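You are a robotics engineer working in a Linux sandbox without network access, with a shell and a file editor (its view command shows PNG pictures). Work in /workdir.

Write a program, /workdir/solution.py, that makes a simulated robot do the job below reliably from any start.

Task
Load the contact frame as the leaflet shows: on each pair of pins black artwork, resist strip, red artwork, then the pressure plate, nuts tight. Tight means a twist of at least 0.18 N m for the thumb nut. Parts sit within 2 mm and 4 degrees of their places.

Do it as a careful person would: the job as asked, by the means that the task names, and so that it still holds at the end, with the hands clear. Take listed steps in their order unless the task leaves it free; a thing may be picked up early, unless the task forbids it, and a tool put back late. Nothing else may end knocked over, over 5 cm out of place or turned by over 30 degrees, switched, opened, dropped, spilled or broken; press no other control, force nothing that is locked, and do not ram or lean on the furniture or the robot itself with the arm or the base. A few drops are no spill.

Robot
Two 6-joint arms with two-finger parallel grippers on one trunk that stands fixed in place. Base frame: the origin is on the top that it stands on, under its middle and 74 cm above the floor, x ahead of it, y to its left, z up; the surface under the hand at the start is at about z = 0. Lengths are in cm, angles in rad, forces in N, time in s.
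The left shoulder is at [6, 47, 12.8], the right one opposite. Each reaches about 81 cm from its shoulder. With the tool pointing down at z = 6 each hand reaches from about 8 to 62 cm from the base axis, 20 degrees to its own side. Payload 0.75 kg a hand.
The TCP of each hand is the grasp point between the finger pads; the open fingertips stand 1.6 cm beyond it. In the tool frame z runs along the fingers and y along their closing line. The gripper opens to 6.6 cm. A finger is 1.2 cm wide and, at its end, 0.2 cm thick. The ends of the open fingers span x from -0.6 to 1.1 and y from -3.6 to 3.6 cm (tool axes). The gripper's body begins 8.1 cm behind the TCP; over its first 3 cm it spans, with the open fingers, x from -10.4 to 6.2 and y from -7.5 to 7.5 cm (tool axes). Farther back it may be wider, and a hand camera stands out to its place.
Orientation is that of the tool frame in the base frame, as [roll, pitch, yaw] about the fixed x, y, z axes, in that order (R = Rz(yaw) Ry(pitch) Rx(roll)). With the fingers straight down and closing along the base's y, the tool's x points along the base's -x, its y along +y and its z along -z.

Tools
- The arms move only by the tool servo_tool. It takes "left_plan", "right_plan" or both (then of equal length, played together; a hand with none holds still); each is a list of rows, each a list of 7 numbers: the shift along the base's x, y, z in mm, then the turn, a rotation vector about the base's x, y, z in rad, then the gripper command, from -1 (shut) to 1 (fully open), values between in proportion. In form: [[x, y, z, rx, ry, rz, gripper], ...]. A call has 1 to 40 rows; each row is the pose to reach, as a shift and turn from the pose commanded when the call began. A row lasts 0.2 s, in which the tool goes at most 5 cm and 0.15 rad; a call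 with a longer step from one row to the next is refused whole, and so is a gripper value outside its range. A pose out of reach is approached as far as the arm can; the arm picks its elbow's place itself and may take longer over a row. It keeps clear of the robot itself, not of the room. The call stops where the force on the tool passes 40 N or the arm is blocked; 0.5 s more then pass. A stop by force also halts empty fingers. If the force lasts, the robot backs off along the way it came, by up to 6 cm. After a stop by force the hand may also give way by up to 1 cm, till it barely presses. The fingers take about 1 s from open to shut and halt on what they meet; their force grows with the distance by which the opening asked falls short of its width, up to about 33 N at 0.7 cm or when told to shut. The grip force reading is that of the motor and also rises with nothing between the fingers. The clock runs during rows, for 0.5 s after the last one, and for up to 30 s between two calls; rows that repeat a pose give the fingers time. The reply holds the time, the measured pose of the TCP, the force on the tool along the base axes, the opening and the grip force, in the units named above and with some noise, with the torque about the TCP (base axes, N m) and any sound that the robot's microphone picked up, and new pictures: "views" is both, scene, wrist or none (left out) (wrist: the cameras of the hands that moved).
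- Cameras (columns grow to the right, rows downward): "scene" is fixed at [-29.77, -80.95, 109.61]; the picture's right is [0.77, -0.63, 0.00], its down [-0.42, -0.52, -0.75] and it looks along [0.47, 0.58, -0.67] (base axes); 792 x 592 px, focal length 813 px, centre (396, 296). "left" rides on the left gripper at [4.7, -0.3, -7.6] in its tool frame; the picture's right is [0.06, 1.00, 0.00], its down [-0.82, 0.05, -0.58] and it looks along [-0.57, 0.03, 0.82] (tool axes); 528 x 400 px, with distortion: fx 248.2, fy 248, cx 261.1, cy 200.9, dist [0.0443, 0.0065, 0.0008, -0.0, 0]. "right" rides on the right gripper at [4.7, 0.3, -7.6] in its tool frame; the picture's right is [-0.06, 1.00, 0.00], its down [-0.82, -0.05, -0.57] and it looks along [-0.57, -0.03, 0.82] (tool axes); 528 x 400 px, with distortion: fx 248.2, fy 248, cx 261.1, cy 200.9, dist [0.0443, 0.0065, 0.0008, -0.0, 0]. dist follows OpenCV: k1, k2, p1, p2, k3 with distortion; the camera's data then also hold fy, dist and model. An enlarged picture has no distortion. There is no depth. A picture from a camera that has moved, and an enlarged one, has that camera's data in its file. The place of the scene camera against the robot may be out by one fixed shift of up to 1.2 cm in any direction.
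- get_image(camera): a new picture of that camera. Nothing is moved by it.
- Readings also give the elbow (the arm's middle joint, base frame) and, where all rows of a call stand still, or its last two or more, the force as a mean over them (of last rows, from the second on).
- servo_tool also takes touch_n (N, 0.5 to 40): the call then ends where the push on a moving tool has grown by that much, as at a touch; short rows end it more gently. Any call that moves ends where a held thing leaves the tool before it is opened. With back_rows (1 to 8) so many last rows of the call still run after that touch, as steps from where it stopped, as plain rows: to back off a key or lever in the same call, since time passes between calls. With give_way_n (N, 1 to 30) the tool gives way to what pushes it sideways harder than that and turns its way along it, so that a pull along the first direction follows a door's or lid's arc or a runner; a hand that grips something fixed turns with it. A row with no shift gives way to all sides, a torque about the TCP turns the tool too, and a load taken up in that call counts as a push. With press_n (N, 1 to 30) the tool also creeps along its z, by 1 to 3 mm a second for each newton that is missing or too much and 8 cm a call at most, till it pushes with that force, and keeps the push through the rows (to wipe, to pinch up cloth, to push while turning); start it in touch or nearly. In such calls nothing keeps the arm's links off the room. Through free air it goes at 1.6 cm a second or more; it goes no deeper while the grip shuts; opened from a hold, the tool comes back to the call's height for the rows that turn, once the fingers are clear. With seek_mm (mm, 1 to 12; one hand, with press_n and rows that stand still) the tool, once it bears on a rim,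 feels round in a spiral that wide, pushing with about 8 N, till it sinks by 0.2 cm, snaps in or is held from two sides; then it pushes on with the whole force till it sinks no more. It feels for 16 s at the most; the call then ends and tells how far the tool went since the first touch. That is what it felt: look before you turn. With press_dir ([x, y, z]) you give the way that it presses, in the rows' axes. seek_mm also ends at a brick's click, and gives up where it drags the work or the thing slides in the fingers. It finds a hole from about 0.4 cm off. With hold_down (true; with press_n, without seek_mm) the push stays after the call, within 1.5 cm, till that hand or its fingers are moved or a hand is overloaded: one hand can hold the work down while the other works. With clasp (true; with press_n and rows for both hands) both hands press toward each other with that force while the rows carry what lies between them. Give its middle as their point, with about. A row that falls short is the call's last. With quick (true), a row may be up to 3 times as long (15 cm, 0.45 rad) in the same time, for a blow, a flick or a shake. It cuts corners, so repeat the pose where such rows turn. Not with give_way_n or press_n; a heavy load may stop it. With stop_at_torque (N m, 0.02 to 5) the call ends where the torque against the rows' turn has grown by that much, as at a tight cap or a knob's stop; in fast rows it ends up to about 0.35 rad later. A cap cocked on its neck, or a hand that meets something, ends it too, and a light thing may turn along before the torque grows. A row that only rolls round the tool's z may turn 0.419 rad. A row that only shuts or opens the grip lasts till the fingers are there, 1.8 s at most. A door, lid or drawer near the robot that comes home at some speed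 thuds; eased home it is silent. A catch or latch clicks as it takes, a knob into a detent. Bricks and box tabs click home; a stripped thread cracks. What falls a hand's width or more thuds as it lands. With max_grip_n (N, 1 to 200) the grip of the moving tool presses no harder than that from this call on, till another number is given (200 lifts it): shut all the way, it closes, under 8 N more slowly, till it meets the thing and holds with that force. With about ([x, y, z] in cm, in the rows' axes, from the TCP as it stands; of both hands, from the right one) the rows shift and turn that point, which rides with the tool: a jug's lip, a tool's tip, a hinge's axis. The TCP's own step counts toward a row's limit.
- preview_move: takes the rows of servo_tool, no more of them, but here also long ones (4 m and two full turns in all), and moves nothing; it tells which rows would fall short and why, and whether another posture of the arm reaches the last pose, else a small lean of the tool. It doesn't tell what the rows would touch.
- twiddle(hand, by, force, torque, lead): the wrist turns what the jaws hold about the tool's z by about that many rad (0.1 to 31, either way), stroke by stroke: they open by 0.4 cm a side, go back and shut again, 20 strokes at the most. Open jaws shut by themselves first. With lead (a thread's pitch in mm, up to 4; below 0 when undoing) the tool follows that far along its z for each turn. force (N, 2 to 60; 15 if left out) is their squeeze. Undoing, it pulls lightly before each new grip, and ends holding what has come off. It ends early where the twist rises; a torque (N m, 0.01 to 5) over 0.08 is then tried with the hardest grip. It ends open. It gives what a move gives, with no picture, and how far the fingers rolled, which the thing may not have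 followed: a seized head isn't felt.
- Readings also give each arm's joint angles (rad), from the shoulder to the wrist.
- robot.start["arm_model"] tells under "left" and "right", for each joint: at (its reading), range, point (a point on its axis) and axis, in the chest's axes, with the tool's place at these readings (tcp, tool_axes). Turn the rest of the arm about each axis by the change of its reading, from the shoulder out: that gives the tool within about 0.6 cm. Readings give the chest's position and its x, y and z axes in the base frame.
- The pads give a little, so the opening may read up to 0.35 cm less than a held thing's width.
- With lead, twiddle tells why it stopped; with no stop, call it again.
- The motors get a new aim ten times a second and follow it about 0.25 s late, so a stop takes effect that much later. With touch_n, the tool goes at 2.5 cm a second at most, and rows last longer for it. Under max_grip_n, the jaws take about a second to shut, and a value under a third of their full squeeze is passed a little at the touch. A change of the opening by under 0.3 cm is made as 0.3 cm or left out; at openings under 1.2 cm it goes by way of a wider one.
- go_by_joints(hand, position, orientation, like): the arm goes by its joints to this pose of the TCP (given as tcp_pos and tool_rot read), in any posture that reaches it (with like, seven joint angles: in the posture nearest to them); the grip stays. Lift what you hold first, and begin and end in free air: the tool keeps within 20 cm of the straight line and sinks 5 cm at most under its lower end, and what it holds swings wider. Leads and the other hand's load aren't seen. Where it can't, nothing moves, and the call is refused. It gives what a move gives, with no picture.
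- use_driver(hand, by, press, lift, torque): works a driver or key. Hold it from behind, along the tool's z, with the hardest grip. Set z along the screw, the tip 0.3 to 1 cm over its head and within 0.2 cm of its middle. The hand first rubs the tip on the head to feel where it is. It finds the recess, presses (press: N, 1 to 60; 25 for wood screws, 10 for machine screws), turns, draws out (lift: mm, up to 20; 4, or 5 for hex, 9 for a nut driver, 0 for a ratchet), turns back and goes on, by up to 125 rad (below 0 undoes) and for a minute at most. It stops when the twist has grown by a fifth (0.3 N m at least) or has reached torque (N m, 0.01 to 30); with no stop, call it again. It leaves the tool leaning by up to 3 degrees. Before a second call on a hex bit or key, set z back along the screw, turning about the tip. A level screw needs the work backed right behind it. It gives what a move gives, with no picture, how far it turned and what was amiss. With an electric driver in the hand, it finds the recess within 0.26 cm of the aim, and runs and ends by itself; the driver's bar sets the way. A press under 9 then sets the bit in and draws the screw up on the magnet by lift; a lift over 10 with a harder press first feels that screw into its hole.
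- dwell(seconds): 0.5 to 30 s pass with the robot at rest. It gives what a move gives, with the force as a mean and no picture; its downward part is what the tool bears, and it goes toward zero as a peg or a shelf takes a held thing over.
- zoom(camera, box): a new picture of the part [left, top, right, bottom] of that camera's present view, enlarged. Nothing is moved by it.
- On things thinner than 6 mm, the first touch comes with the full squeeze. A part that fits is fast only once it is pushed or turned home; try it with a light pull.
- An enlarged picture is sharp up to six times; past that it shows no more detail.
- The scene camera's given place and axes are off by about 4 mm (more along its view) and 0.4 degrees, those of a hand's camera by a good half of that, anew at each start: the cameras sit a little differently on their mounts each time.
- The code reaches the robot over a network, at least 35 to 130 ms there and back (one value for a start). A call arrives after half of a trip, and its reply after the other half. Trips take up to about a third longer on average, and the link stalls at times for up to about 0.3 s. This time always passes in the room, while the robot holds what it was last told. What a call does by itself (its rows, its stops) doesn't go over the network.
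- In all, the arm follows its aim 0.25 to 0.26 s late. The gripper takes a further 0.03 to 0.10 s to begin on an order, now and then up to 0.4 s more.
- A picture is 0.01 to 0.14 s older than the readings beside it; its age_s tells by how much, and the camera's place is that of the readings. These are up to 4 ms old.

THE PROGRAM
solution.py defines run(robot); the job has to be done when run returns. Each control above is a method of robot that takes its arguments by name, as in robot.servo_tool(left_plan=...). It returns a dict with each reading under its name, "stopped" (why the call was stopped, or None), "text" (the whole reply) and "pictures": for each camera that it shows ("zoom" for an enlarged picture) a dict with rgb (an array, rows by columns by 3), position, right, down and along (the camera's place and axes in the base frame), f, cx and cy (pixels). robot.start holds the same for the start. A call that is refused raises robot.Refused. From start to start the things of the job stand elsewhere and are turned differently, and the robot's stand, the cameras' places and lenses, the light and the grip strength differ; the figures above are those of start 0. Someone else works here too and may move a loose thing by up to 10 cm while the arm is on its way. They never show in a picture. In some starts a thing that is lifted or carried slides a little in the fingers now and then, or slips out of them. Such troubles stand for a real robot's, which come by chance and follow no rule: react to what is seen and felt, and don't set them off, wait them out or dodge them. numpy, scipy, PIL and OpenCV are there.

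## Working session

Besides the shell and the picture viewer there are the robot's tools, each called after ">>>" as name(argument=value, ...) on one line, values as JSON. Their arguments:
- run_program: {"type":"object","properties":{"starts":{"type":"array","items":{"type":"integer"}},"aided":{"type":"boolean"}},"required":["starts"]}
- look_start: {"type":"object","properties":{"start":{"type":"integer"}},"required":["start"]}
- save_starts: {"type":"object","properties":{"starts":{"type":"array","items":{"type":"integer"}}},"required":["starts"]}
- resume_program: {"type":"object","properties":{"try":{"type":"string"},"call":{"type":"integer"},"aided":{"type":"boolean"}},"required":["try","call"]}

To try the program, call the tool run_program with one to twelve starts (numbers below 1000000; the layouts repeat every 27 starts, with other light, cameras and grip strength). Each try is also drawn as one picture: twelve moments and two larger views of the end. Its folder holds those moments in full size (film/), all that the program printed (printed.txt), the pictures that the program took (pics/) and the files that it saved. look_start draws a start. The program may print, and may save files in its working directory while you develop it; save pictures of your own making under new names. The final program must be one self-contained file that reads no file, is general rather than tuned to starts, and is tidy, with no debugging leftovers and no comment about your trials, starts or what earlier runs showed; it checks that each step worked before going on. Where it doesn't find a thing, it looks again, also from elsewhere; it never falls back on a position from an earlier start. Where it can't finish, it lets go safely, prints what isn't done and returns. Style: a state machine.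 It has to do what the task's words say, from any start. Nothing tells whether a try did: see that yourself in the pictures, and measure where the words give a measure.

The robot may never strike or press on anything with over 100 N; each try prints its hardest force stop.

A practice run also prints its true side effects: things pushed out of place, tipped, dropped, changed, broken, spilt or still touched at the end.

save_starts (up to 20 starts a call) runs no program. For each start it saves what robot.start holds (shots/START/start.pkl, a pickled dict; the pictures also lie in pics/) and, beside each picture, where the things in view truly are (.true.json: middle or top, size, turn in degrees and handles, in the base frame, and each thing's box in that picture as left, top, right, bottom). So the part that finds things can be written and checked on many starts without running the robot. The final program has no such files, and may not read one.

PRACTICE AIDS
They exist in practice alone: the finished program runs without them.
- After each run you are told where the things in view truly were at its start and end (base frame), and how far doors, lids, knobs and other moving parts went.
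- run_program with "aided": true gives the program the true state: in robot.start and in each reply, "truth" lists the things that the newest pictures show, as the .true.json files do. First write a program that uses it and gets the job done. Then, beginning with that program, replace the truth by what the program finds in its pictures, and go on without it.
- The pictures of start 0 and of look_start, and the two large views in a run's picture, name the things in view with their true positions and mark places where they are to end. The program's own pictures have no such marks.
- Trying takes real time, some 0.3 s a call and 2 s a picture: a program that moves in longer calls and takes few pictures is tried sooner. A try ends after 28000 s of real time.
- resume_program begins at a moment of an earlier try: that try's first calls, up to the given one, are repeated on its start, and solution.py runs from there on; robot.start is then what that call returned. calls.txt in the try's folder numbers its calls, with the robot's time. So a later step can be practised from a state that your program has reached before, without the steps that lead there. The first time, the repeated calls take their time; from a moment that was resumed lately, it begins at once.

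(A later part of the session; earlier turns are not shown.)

>>> run_program(starts=[1058,1059,1060,1061,1062,1063,1064,1065,1066,1067,1068,1069])

```text
start 1058: the program ran to its end; ended at 1210 s after 937 calls; force stops 0; side effects: none; picture: runs/124_start1058/film.png
truly, at the start (base frame, cm): register pin middle [14.8, 35.0, 2.1], turned 60.0 degrees; register pin middle [12.8, 31.5, 2.1], turned 60.0 degrees; register pin middle [10.7, 28.1, 2.1], turned 60.0 degrees; register pin middle [8.7, 24.6, 2.1], turned 60.0 degrees; bottom artwork middle [40.6, 40.2, 1.6], turned -3.0 degrees; resist strip middle [56.6, 39.4, 1.5], turned -3.0 degrees; top artwork middle [48.6, 39.8, 1.6], turned -3.0 degrees; bottom artwork middle [35.4, -4.0, 1.6], turned -13.0 degrees; resist strip middle [27.6, -2.3, 1.5], turned -13.0 degrees; top artwork middle [43.2, -5.8, 1.6], turned -13.0 degrees; pressure plate middle [46.1, 17.1, 1.7], turned -85.0 degrees; thumb nut middle [19.1, -8.7, 0.8], turned -65.0 degrees; thumb nut middle [18.5, 17.3, 0.8], turned -60.0 degrees; artwork rest middle [35.4, -4.0, 0.7], turned -103.0 degrees; contact frame base middle [31.0, 19.0, 2.7], turned -90.0 degrees; artwork rest middle [48.6, 39.8, 0.7], turned -93.0 degrees
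truly, at the end (base frame, cm): register pin middle [25.4, 14.0, 2.9], turned 56.0 degrees; register pin middle [36.6, 14.0, 2.9], turned 79.0 degrees; register pin middle [25.4, 24.0, 2.9], turned 47.0 degrees; register pin middle [36.6, 24.0, 2.9], turned 34.0 degrees; bottom artwork middle [31.0, 23.9, 2.5], turned 90.0 degrees; resist strip middle [31.0, 23.9, 2.8], turned -90.0 degrees; top artwork middle [31.1, 23.9, 3.0], turned 90.0 degrees; resist strip middle [31.1, 14.1, 2.8], turned -90.0 degrees; top artwork middle [31.0, 14.0, 3.0], turned -90.0 degrees; pressure plate middle [31.0, 18.9, 4.9], turned 90.0 degrees; thumb nut middle [31.0, 29.0, 4.8], turned 140.0 degrees; thumb nut middle [31.0, 9.0, 4.8], turned -53.0 degrees; spacer sleeve middle [30.5, -33.0, 1.6], turned 90.0 degrees; spacer sleeve middle [36.5, -33.0, 1.6], turned 90.0 degrees; bellows cup middle [30.5, -27.5, 2.0], turned -90.0 degrees; bellows cup middle [36.5, -27.5, 2.0], turned -90.0 degrees
The contact frame is loaded and its nuts are tight.

start 1059: the program ran to its end; ended at 1452 s after 1153 calls; force stops 0; side effects: none; picture: runs/124_start1059/film.png
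truly, at the start (base frame, cm): register pin middle [17.0, 37.3, 2.1], turned 99.0 degrees; register pin middle [17.6, 33.4, 2.1], turned 99.0 degrees; register pin middle [18.2, 29.4, 2.1], turned 99.0 degrees; register pin middle [18.8, 25.4, 2.1], turned 99.0 degrees; bottom artwork middle [33.4, 41.2, 1.6], turned 8.0 degrees; resist strip middle [49.2, 43.3, 1.5], turned 8.0 degrees; top artwork middle [41.3, 42.3, 1.6], turned 8.0 degrees; bottom artwork middle [42.9, -4.7, 1.6], turned -9.0 degrees; resist strip middle [35.0, -3.4, 1.5], turned -9.0 degrees; top artwork middle [50.8, -6.0, 1.6], turned -9.0 degrees; pressure plate middle [47.3, 19.4, 1.7], turned -83.0 degrees; thumb nut middle [19.7, -2.2, 0.8], turned 83.0 degrees; thumb nut middle [36.5, -15.8, 0.8], turned 133.0 degrees; leaflet middle [59.9, -51.0, 13.3], turned -90.0 degrees; spacer sleeve middle [42.5, -33.0, 1.6], turned 90.0 degrees; spacer sleeve middle [36.5, -33.0, 1.6], turned 90.0 degrees
truly, at the end (base frame, cm): register pin middle [25.4, 14.0, 2.9], turned 79.0 degrees; register pin middle [36.6, 14.0, 2.9], turned 125.0 degrees; register pin middle [25.4, 24.0, 2.9], turned 124.0 degrees; register pin middle [36.6, 24.1, 2.9], turned 147.0 degrees; bottom artwork middle [30.9, 24.1, 2.5], turned -90.0 degrees; resist strip middle [30.9, 24.0, 2.8], turned 90.0 degrees; top artwork middle [31.0, 24.1, 3.0], turned -90.0 degrees; resist strip middle [31.0, 14.0, 2.8], turned -90.0 degrees; top artwork middle [31.1, 14.0, 3.0], turned -90.0 degrees; pressure plate middle [30.9, 19.1, 4.9], turned 90.0 degrees; thumb nut middle [31.0, 9.0, 4.8], turned 140.0 degrees; thumb nut middle [30.9, 29.0, 4.8], turned 169.0 degrees; artwork rest middle [41.3, 42.3, 0.7], turned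 -82.0 degrees; spacer sleeve middle [30.5, -33.0, 1.6], turned 90.0 degrees; spacer sleeve middle [36.5, -33.0, 1.6], turned 90.0 degrees; spacer sleeve middle [24.5, -33.0, 1.6], turned 90.0 degrees
PICK: the left hand stopped: stopped in row 1 (left hand): the held thing left the tool; the commanded pose is now the measured one
The contact frame is loaded and its nuts are tight.

start 1060: the program ran to its end; ended at 1109 s after 916 calls; force stops 0; side effects: none; picture: runs/124_start1060/film.png
truly, at the start (base frame, cm): register pin middle [23.6, 50.7, 2.1], turned 87.0 degrees; register pin middle [23.4, 46.7, 2.1], turned 87.0 degrees; register pin middle [23.2, 42.7, 2.1], turned 87.0 degrees; register pin middle [23.0, 38.7, 2.1], turned 87.0 degrees; bottom artwork middle [32.6, 40.2, 1.6], turned 8.0 degrees; resist strip middle [48.4, 42.5, 1.5], turned 8.0 degrees; top artwork middle [40.5, 41.4, 1.6], turned 8.0 degrees; bottom artwork middle [35.6, -8.5, 1.6], turned 4.0 degrees; resist strip middle [27.6, -9.0, 1.5], turned 4.0 degrees; top artwork middle [43.6, -8.0, 1.6], turned 4.0 degrees; pressure plate middle [11.9, 24.1, 1.7], turned 81.0 degrees; thumb nut middle [46.3, 22.3, 0.8], turned -134.0 degrees; thumb nut middle [20.1, 0.4, 0.8], turned -176.0 degrees; artwork rest middle [35.6, -8.5, 0.7], turned -86.0 degrees; register pin holder middle [23.3, 44.7, 0.7], turned -93.0 degrees; contact frame base middle [31.0, 19.0, 2.7], turned -90.0 degrees
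truly, at the end (base frame, cm): register pin middle [25.4, 24.0, 2.9], turned 11.0 degrees; register pin middle [25.4, 14.0, 2.9], turned 34.0 degrees; register pin middle [36.6, 14.0, 2.9], turned 56.0 degrees; register pin middle [36.6, 24.0, 2.9], turned 79.0 degrees; bottom artwork middle [31.0, 23.9, 2.5], turned -90.0 degrees; resist strip middle [31.0, 23.9, 2.8], turned 90.0 degrees; top artwork middle [31.0, 23.9, 3.0], turned 90.0 degrees; bottom artwork middle [30.9, 14.0, 2.6], turned 90.0 degrees; resist strip middle [31.0, 14.0, 2.8], turned -90.0 degrees; top artwork middle [30.9, 14.1, 3.0], turned -90.0 degrees; pressure plate middle [30.9, 18.9, 4.9], turned 90.0 degrees; thumb nut middle [31.0, 29.0, 4.8], turned 130.0 degrees; thumb nut middle [31.0, 9.0, 4.8], turned -149.0 degrees; register pin holder middle [23.2, 44.8, 0.7], turned -94.0 degrees; artwork rest middle [40.5, 41.4, 0.7], turned -82.0 degrees; spacer sleeve middle [30.5, -33.0, 1.6], turned 90.0 degrees
The contact frame is loaded and its nuts are tight.

start 1061: the program ran to its end; ended at 1135 s after 959 calls; force stops 0; side effects: none; picture: runs/124_start1061/film.png
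truly, at the start (base frame, cm): register pin middle [18.6, 39.1, 2.1], turned 58.0 degrees; register pin middle [16.5, 35.7, 2.1], turned 58.0 degrees; register pin middle [14.4, 32.3, 2.1], turned 58.0 degrees; register pin middle [12.3, 28.9, 2.1], turned 58.0 degrees; bottom artwork middle [41.8, 41.5, 1.6], turned -1.0 degrees; resist strip middle [57.8, 41.3, 1.5], turned -1.0 degrees; top artwork middle [49.8, 41.4, 1.6], turned -1.0 degrees; bottom artwork middle [40.5, -4.5, 1.6], turned 0.0 degrees; resist strip middle [32.5, -4.5, 1.5], turned 0.0 degrees; top artwork middle [48.5, -4.5, 1.6], turned 0.0 degrees; pressure plate middle [48.1, 20.4, 1.7], turned -89.0 degrees; thumb nut middle [14.7, 11.4, 0.8], turned -53.0 degrees; thumb nut middle [40.5, -14.8, 0.8], turned -136.0 degrees; leaflet middle [59.9, -51.0, 13.3], turned -90.0 degrees; spacer sleeve middle [42.5, -33.0, 1.6], turned 90.0 degrees; spacer sleeve middle [36.5, -33.0, 1.6], turned 90.0 degrees
truly, at the end (base frame, cm): register pin middle [25.4, 14.0, 2.9], turned 34.0 degrees; register pin middle [36.6, 14.0, 2.9], turned 35.0 degrees; register pin middle [25.4, 24.0, 2.9], turned 56.0 degrees; register pin middle [36.6, 24.0, 2.9], turned 56.0 degrees; bottom artwork middle [31.0, 23.9, 2.5], turned 90.0 degrees; resist strip middle [31.0, 23.9, 2.8], turned -90.0 degrees; top artwork middle [30.9, 24.0, 3.0], turned 90.0 degrees; bottom artwork middle [31.0, 14.0, 2.6], turned -90.0 degrees; resist strip middle [31.0, 14.0, 2.8], turned -90.0 degrees; top artwork middle [30.9, 14.0, 3.0], turned -90.0 degrees; pressure plate middle [30.9, 18.9, 4.9], turned 90.0 degrees; thumb nut middle [31.0, 9.0, 4.8], turned -29.0 degrees; thumb nut middle [31.0, 29.0, 4.8], turned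 176.0 degrees; spacer sleeve middle [30.5, -33.0, 1.6], turned 90.0 degrees; spacer sleeve middle [36.5, -33.0, 1.6], turned 90.0 degrees; spacer sleeve middle [24.5, -33.0, 1.6], turned 90.0 degrees
The contact frame is loaded and its nuts are tight.

start 1062: the program ran to its end; ended at 1181 s after 897 calls; force stops 0; side effects: none; picture: runs/124_start1062/film.png
truly, at the start (base frame, cm): register pin middle [25.0, 50.9, 2.1], turned 77.0 degrees; register pin middle [24.1, 47.0, 2.1], turned 77.0 degrees; register pin middle [23.2, 43.1, 2.1], turned 77.0 degrees; register pin middle [22.3, 39.2, 2.1], turned 77.0 degrees; bottom artwork middle [34.3, 44.6, 1.6], turned 5.0 degrees; resist strip middle [50.3, 45.9, 1.5], turned 5.0 degrees; top artwork middle [42.3, 45.2, 1.6], turned 5.0 degrees; bottom artwork middle [45.5, -7.5, 1.6], turned -10.0 degrees; resist strip middle [37.7, -6.1, 1.5], turned -10.0 degrees; top artwork middle [53.4, -8.9, 1.6], turned -10.0 degrees; pressure plate middle [47.8, 19.6, 1.7], turned -90.0 degrees; thumb nut middle [13.8, 15.2, 0.8], turned 44.0 degrees; thumb nut middle [24.5, -0.1, 0.8], turned -151.0 degrees; leaflet middle [59.9, -51.0, 13.3], turned -90.0 degrees; spacer sleeve middle [42.5, -33.0, 1.6], turned 90.0 degrees; spacer sleeve middle [36.5, -33.0, 1.6], turned 90.0 degrees
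truly, at the end (base frame, cm): register pin middle [36.6, 24.0, 2.9], turned 34.0 degrees; register pin middle [36.6, 14.0, 2.9], turned 34.0 degrees; register pin middle [25.4, 14.0, 2.9], turned 34.0 degrees; register pin middle [25.4, 24.0, 2.9], turned 57.0 degrees; bottom artwork middle [31.0, 23.9, 2.5], turned 90.0 degrees; resist strip middle [31.1, 23.9, 2.8], turned -90.0 degrees; top artwork middle [31.0, 23.9, 3.0], turned 90.0 degrees; bottom artwork middle [31.0, 13.9, 2.6], turned -90.0 degrees; resist strip middle [31.0, 13.9, 2.8], turned -90.0 degrees; top artwork middle [31.0, 13.9, 3.0], turned 90.0 degrees; pressure plate middle [31.1, 18.9, 4.9], turned 90.0 degrees; thumb nut middle [31.0, 29.0, 4.8], turned -21.0 degrees; thumb nut middle [31.0, 9.0, 4.8], turned -148.0 degrees; register pin holder middle [23.5, 45.1, 0.7], turned -103.0 degrees; artwork rest middle [42.3, 45.2, 0.7], turned -85.0 degrees; spacer sleeve middle [30.5, -33.0, 1.6], turned 90.0 degrees
The contact frame is loaded and its nuts are tight.

start 1063: the program ran to its end; ended at 1063 s after 888 calls; force stops 0; side effects: none; picture: runs/124_start1063/film.png
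truly, at the start (base frame, cm): register pin middle [17.9, 40.8, 2.1], turned 76.0 degrees; register pin middle [16.9, 37.0, 2.1], turned 76.0 degrees; register pin middle [16.0, 33.1, 2.1], turned 76.0 degrees; register pin middle [15.0, 29.2, 2.1], turned 76.0 degrees; bottom artwork middle [32.2, 42.5, 1.6], turned 6.0 degrees; resist strip middle [48.1, 44.1, 1.5], turned 6.0 degrees; top artwork middle [40.2, 43.3, 1.6], turned 6.0 degrees; bottom artwork middle [38.3, -4.4, 1.6], turned -10.0 degrees; resist strip middle [30.4, -2.9, 1.5], turned -10.0 degrees; top artwork middle [46.2, -5.8, 1.6], turned -10.0 degrees; pressure plate middle [46.5, 19.7, 1.7], turned -96.0 degrees; thumb nut middle [10.0, 16.2, 0.8], turned -85.0 degrees; thumb nut middle [19.5, -12.2, 0.8], turned -151.0 degrees; artwork rest middle [38.3, -4.4, 0.7], turned -100.0 degrees; contact frame base middle [31.0, 19.0, 2.7], turned -90.0 degrees; thick washer middle [30.5, -22.0, 1.8], turned 90.0 degrees
truly, at the end (base frame, cm): register pin middle [25.4, 14.0, 2.9], turned 42.0 degrees; register pin middle [36.6, 14.0, 2.9], turned 79.0 degrees; register pin middle [25.4, 24.0, 2.9], turned 89.0 degrees; register pin middle [36.6, 24.0, 2.9], turned 101.0 degrees; bottom artwork middle [31.0, 23.9, 2.5], turned -90.0 degrees; resist strip middle [31.0, 24.0, 2.8], turned 90.0 degrees; top artwork middle [31.0, 23.9, 3.0], turned -90.0 degrees; resist strip middle [31.0, 13.9, 2.8], turned -90.0 degrees; top artwork middle [31.0, 14.0, 3.0], turned -91.0 degrees; pressure plate middle [30.9, 19.0, 4.9], turned 90.0 degrees; thumb nut middle [31.0, 9.0, 4.8], turned -156.0 degrees; thumb nut middle [31.0, 29.0, 4.8], turned 41.0 degrees; artwork rest middle [40.2, 43.3,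 0.7], turned -84.0 degrees; spacer sleeve middle [30.5, -33.0, 1.6], turned 90.0 degrees; spacer sleeve middle [36.5, -33.0, 1.6], turned 90.0 degrees; spacer sleeve middle [42.5, -33.0, 1.6], turned 90.0 degrees
The contact frame is loaded and its nuts are tight.

start 1064: the program ran to its end; ended at 1096 s after 913 calls; force stops 0; side effects: none; picture: runs/124_start1064/film.png
truly, at the start (base frame, cm): register pin middle [23.2, 46.8, 2.1], turned 70.0 degrees; register pin middle [21.8, 43.1, 2.1], turned 70.0 degrees; register pin middle [20.5, 39.3, 2.1], turned 70.0 degrees; register pin middle [19.1, 35.5, 2.1], turned 70.0 degrees; bottom artwork middle [31.9, 42.0, 1.6], turned -5.0 degrees; resist strip middle [47.8, 40.6, 1.5], turned -5.0 degrees; top artwork middle [39.9, 41.3, 1.6], turned -5.0 degrees; bottom artwork middle [35.1, -3.2, 1.6], turned -9.0 degrees; resist strip middle [27.2, -1.9, 1.5], turned -9.0 degrees; top artwork middle [43.0, -4.5, 1.6], turned -9.0 degrees; pressure plate middle [46.7, 18.3, 1.7], turned -93.0 degrees; thumb nut middle [26.0, -13.4, 0.8], turned 24.0 degrees; thumb nut middle [15.8, 9.2, 0.8], turned 46.0 degrees; artwork rest middle [35.1, -3.2, 0.7], turned -99.0 degrees; contact frame base middle [31.0, 19.0, 2.7], turned -90.0 degrees; thick washer middle [30.5, -22.0, 1.8], turned 90.0 degrees
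truly, at the end (base frame, cm): register pin middle [25.4, 24.0, 2.9], turned 34.0 degrees; register pin middle [25.4, 14.0, 2.9], turned 34.0 degrees; register pin middle [36.6, 14.0, 2.9], turned 56.0 degrees; register pin middle [36.6, 24.0, 2.9], turned 79.0 degrees; bottom artwork middle [31.0, 24.0, 2.5], turned -90.0 degrees; resist strip middle [31.0, 24.0, 2.8], turned 90.0 degrees; top artwork middle [31.0, 24.0, 3.0], turned 90.0 degrees; bottom artwork middle [31.1, 13.9, 2.6], turned -90.0 degrees; resist strip middle [31.0, 13.9, 2.8], turned -90.0 degrees; top artwork middle [31.0, 13.9, 3.0], turned -90.0 degrees; pressure plate middle [31.0, 19.1, 4.9], turned 90.0 degrees; thumb nut middle [31.0, 29.0, 4.8], turned 177.0 degrees; thumb nut middle [31.0, 9.0, 4.8], turned 40.0 degrees; artwork rest middle [39.9, 41.3, 0.7], turned -95.0 degrees; spacer sleeve middle [30.5, -33.0, 1.6], turned 90.0 degrees; register pin holder middle [21.2, 41.2, 0.7], turned -108.0 degrees
The contact frame is loaded and its nuts are tight.

start 1065: the program ran to its end; ended at 1192 s after 1013 calls; force stops 0; side effects: none; picture: runs/124_start1065/film.png
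truly, at the start (base frame, cm): register pin middle [20.6, 48.9, 2.1], turned 80.0 degrees; register pin middle [19.9, 44.9, 2.1], turned 80.0 degrees; register pin middle [19.2, 41.0, 2.1], turned 80.0 degrees; register pin middle [18.5, 37.0, 2.1], turned 80.0 degrees; bottom artwork middle [32.3, 42.4, 1.6], turned 3.0 degrees; resist strip middle [48.3, 43.1, 1.5], turned 3.0 degrees; top artwork middle [40.3, 42.8, 1.6], turned 3.0 degrees; bottom artwork middle [40.3, -2.3, 1.6], turned 3.0 degrees; resist strip middle [32.3, -2.8, 1.5], turned 3.0 degrees; top artwork middle [48.3, -1.8, 1.6], turned 3.0 degrees; pressure plate middle [48.3, 21.4, 1.7], turned -89.0 degrees; thumb nut middle [18.5, -15.0, 0.8], turned -88.0 degrees; thumb nut middle [26.1, -14.1, 0.8], turned -47.0 degrees; leaflet middle [59.9, -51.0, 13.3], turned -90.0 degrees; spacer sleeve middle [42.5, -33.0, 1.6], turned 90.0 degrees; spacer sleeve middle [36.5, -33.0, 1.6], turned 90.0 degrees
truly, at the end (base frame, cm): register pin middle [25.3, 24.0, 2.9], turned 32.0 degrees; register pin middle [25.3, 14.0, 2.9], turned 34.0 degrees; register pin middle [36.5, 14.1, 2.9], turned 42.0 degrees; register pin middle [36.5, 24.0, 2.9], turned 94.0 degrees; bottom artwork middle [30.9, 24.0, 2.6], turned -90.0 degrees; resist strip middle [30.9, 24.0, 2.8], turned 90.0 degrees; top artwork middle [30.9, 24.0, 3.0], turned 90.0 degrees; bottom artwork middle [30.9, 14.1, 2.6], turned -90.0 degrees; resist strip middle [30.9, 14.1, 2.8], turned -90.0 degrees; top artwork middle [30.9, 14.1, 3.0], turned -90.0 degrees; pressure plate middle [30.8, 19.0, 4.9], turned 90.0 degrees; thumb nut middle [30.9, 29.0, 4.8], turned 94.0 degrees; thumb nut middle [30.9, 9.0, 4.8], turned 80.0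 degrees; artwork rest middle [40.3, 42.8, 0.7], turned -87.0 degrees; spacer sleeve middle [30.5, -33.0, 1.6], turned 90.0 degrees; spacer sleeve middle [36.5, -33.0, 1.6], turned 90.0 degrees
The contact frame is loaded and its nuts are tight.

start 1066: the program ran to its end; ended at 1069 s after 865 calls; force stops 0; side effects: none; picture: runs/124_start1066/film.png
truly, at the start (base frame, cm): register pin middle [21.2, 49.2, 2.1], turned 101.0 degrees; register pin middle [22.0, 45.3, 2.1], turned 101.0 degrees; register pin middle [22.7, 41.4, 2.1], turned 101.0 degrees; register pin middle [23.5, 37.4, 2.1], turned 101.0 degrees; bottom artwork middle [31.4, 43.4, 1.6], turned 3.0 degrees; resist strip middle [47.3, 44.2, 1.5], turned 3.0 degrees; top artwork middle [39.3, 43.8, 1.6], turned 3.0 degrees; bottom artwork middle [37.2, -2.2, 1.6], turned 4.0 degrees; resist strip middle [29.3, -2.7, 1.5], turned 4.0 degrees; top artwork middle [45.2, -1.6, 1.6], turned 4.0 degrees; pressure plate middle [46.6, 19.5, 1.7], turned -82.0 degrees; thumb nut middle [9.8, 10.0, 0.8], turned 17.0 degrees; thumb nut middle [26.7, -13.5, 0.8], turned -138.0 degrees; leaflet middle [59.9, -51.0, 13.3], turned -90.0 degrees; spacer sleeve middle [42.5, -33.0, 1.6], turned 90.0 degrees; spacer sleeve middle [36.5, -33.0, 1.6], turned 90.0 degrees
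truly, at the end (base frame, cm): register pin middle [25.4, 14.0, 2.9], turned 34.0 degrees; register pin middle [36.6, 14.0, 2.9], turned 57.0 degrees; register pin middle [25.4, 24.0, 2.9], turned 135.0 degrees; register pin middle [36.6, 24.0, 2.9], turned 135.0 degrees; bottom artwork middle [31.0, 24.0, 2.5], turned 90.0 degrees; resist strip middle [31.0, 23.9, 2.8], turned 90.0 degrees; top artwork middle [31.0, 24.0, 3.0], turned 90.0 degrees; bottom artwork middle [31.0, 14.0, 2.6], turned -90.0 degrees; resist strip middle [31.1, 14.1, 2.8], turned -90.0 degrees; top artwork middle [31.1, 14.0, 3.0], turned 90.0 degrees; pressure plate middle [31.0, 18.9, 4.9], turned 90.0 degrees; thumb nut middle [31.0, 9.0, 4.8], turned -44.0 degrees; thumb nut middle [31.0, 29.0, 4.8], turned 5.0 degrees; artwork rest middle [39.3, 43.8, 0.7], turned -87.0 degrees; register pin holder middle [22.1, 43.4, 0.7], turned -78.0 degrees; spacer sleeve middle [30.5, -33.0, 1.6], turned 90.0 degrees
The contact frame is loaded and its nuts are tight.

start 1067: the program ran to its end; ended at 1041 s after 860 calls; force stops 0; side effects: none; picture: runs/124_start1067/film.png
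truly, at the start (base frame, cm): register pin middle [19.3, 42.5, 2.1], turned 61.0 degrees; register pin middle [17.4, 39.0, 2.1], turned 61.0 degrees; register pin middle [15.5, 35.5, 2.1], turned 61.0 degrees; register pin middle [13.5, 32.0, 2.1], turned 61.0 degrees; bottom artwork middle [31.8, 40.9, 1.6], turned 3.0 degrees; resist strip middle [47.8, 41.8, 1.5], turned 3.0 degrees; top artwork middle [39.8, 41.4, 1.6], turned 3.0 degrees; bottom artwork middle [36.3, -3.6, 1.6], turned 3.0 degrees; resist strip middle [28.3, -4.1, 1.5], turned 3.0 degrees; top artwork middle [44.3, -3.2, 1.6], turned 3.0 degrees; pressure plate middle [46.3, 19.6, 1.7], turned -89.0 degrees; thumb nut middle [6.6, 10.9, 0.8], turned 31.0 degrees; thumb nut middle [25.4, -14.4, 0.8], turned 97.0 degrees; leaflet middle [59.9, -51.0, 13.3], turned -90.0 degrees; spacer sleeve middle [42.5, -33.0, 1.6], turned 90.0 degrees; spacer sleeve middle [36.5, -33.0, 1.6], turned 90.0 degrees
truly, at the end (base frame, cm): register pin middle [36.6, 14.0, 2.9], turned 34.0 degrees; register pin middle [25.4, 14.0, 2.9], turned 34.0 degrees; register pin middle [25.4, 24.0, 2.9], turned 58.0 degrees; register pin middle [36.6, 24.0, 2.9], turned 92.0 degrees; bottom artwork middle [30.9, 24.0, 2.5], turned -90.0 degrees; resist strip middle [31.0, 24.0, 2.8], turned 90.0 degrees; top artwork middle [31.0, 24.0, 3.0], turned 90.0 degrees; bottom artwork middle [31.0, 14.0, 2.6], turned -90.0 degrees; resist strip middle [31.0, 14.0, 2.8], turned -90.0 degrees; top artwork middle [31.0, 13.9, 3.0], turned -90.0 degrees; pressure plate middle [31.0, 19.0, 4.9], turned 90.0 degrees; thumb nut middle [31.0, 29.0, 4.8], turned -144.0 degrees; thumb nut middle [31.0, 9.0, 4.8], turned -15.0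 degrees; artwork rest middle [39.8, 41.4, 0.7], turned -87.0 degrees; spacer sleeve middle [30.5, -33.0, 1.6], turned 90.0 degrees; spacer sleeve middle [36.5, -33.0, 1.6], turned 90.0 degrees
The contact frame is loaded and its nuts are tight.

start 1068: the program ran to its end; ended at 1078 s after 859 calls; force stops 0; side effects: none; picture: runs/124_start1068/film.png
truly, at the start (base frame, cm): register pin middle [19.9, 49.7, 2.1], turned 107.0 degrees; register pin middle [21.1, 45.9, 2.1], turned 107.0 degrees; register pin middle [22.2, 42.0, 2.1], turned 107.0 degrees; register pin middle [23.4, 38.2, 2.1], turned 107.0 degrees; bottom artwork middle [33.5, 41.9, 1.6], turned 0.0 degrees; resist strip middle [49.5, 41.9, 1.5], turned 0.0 degrees; top artwork middle [41.5, 41.9, 1.6], turned 0.0 degrees; bottom artwork middle [32.9, -4.3, 1.6], turned -14.0 degrees; resist strip middle [25.1, -2.4, 1.5], turned -14.0 degrees; top artwork middle [40.7, -6.2, 1.6], turned -14.0 degrees; pressure plate middle [46.6, 16.0, 1.7], turned -89.0 degrees; thumb nut middle [13.3, 33.2, 0.8], turned 27.0 degrees; thumb nut middle [22.1, -15.1, 0.8], turned -92.0 degrees; leaflet middle [59.9, -51.0, 13.3], turned -90.0 degrees; spacer sleeve middle [42.5, -33.0, 1.6], turned 90.0 degrees; spacer sleeve middle [36.5, -33.0, 1.6], turned 90.0 degrees
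truly, at the end (base frame, cm): register pin middle [25.4, 14.0, 2.9], turned 34.0 degrees; register pin middle [36.6, 14.0, 2.9], turned 57.0 degrees; register pin middle [25.4, 24.0, 2.9], turned 79.0 degrees; register pin middle [36.6, 24.0, 2.9], turned 146.0 degrees; bottom artwork middle [31.0, 24.0, 2.5], turned -90.0 degrees; resist strip middle [31.0, 24.0, 2.8], turned 90.0 degrees; top artwork middle [31.0, 23.9, 3.0], turned -90.0 degrees; bottom artwork middle [31.0, 14.0, 2.6], turned -90.0 degrees; resist strip middle [31.0, 14.0, 2.8], turned 90.0 degrees; top artwork middle [30.9, 14.0, 3.0], turned 90.0 degrees; pressure plate middle [30.9, 19.0, 4.9], turned 90.0 degrees; thumb nut middle [31.0, 29.0, 4.8], turned -63.0 degrees; thumb nut middle [31.0, 9.0, 4.8], turned -137.0 degrees; register pin holder middle [21.4, 44.0, 0.7], turned -73.0 degrees; artwork rest middle [41.5, 41.9, 0.7], turned -90.0 degrees; spacer sleeve middle [30.5, -33.0, 1.6], turned 90.0 degrees
The contact frame is loaded and its nuts are tight.

start 1069: the program ran to its end; ended at 1167 s after 942 calls; force stops 0; side effects: none; picture: runs/124_start1069/film.png
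truly, at the start (base frame, cm): register pin middle [18.7, 42.7, 2.1], turned 81.0 degrees; register pin middle [18.0, 38.7, 2.1], turned 81.0 degrees; register pin middle [17.4, 34.8, 2.1], turned 81.0 degrees; register pin middle [16.8, 30.8, 2.1], turned 81.0 degrees; bottom artwork middle [33.0, 44.2, 1.6], turned -6.0 degrees; resist strip middle [48.9, 42.4, 1.5], turned -6.0 degrees; top artwork middle [40.9, 43.3, 1.6], turned -6.0 degrees; bottom artwork middle [41.3, -7.0, 1.6], turned -1.0 degrees; resist strip middle [33.3, -6.8, 1.5], turned -1.0 degrees; top artwork middle [49.3, -7.1, 1.6], turned -1.0 degrees; pressure plate middle [48.0, 21.1, 1.7], turned -90.0 degrees; thumb nut middle [24.4, 1.1, 0.8], turned 32.0 degrees; thumb nut middle [16.5, -12.2, 0.8], turned 104.0 degrees; leaflet middle [59.9, -51.0, 13.3], turned -90.0 degrees; spacer sleeve middle [42.5, -33.0, 1.6], turned 90.0 degrees; spacer sleeve middle [36.5, -33.0, 1.6], turned 90.0 degrees
truly, at the end (base frame, cm): register pin middle [25.4, 14.0, 2.9], turned 46.0 degrees; register pin middle [36.6, 14.0, 2.9], turned 79.0 degrees; register pin middle [25.4, 24.0, 2.9], turned 122.0 degrees; register pin middle [36.6, 24.0, 2.9], turned 137.0 degrees; bottom artwork middle [31.0, 23.9, 2.5], turned -90.0 degrees; resist strip middle [31.0, 23.9, 2.8], turned -90.0 degrees; top artwork middle [31.0, 23.9, 3.0], turned -90.0 degrees; resist strip middle [31.0, 13.9, 2.8], turned 90.0 degrees; top artwork middle [31.1, 13.9, 3.0], turned -90.0 degrees; pressure plate middle [31.0, 18.9, 4.9], turned 90.0 degrees; thumb nut middle [31.0, 9.0, 4.8], turned 87.0 degrees; thumb nut middle [31.0, 29.0, 4.8], turned -79.0 degrees; artwork rest middle [40.9, 43.3, 0.7], turned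 -96.0 degrees; spacer sleeve middle [30.5, -33.0, 1.6], turned 90.0 degrees; spacer sleeve middle [36.5, -33.0, 1.6], turned 90.0 degrees; spacer sleeve middle [42.5, -33.0, 1.6], turned 90.0 degrees
PICK: the red artwork has left the fingers
PICK: the pressure plate is not seen at [47.5 20.2  0. ]
The contact frame is loaded and its nuts are tight.
```

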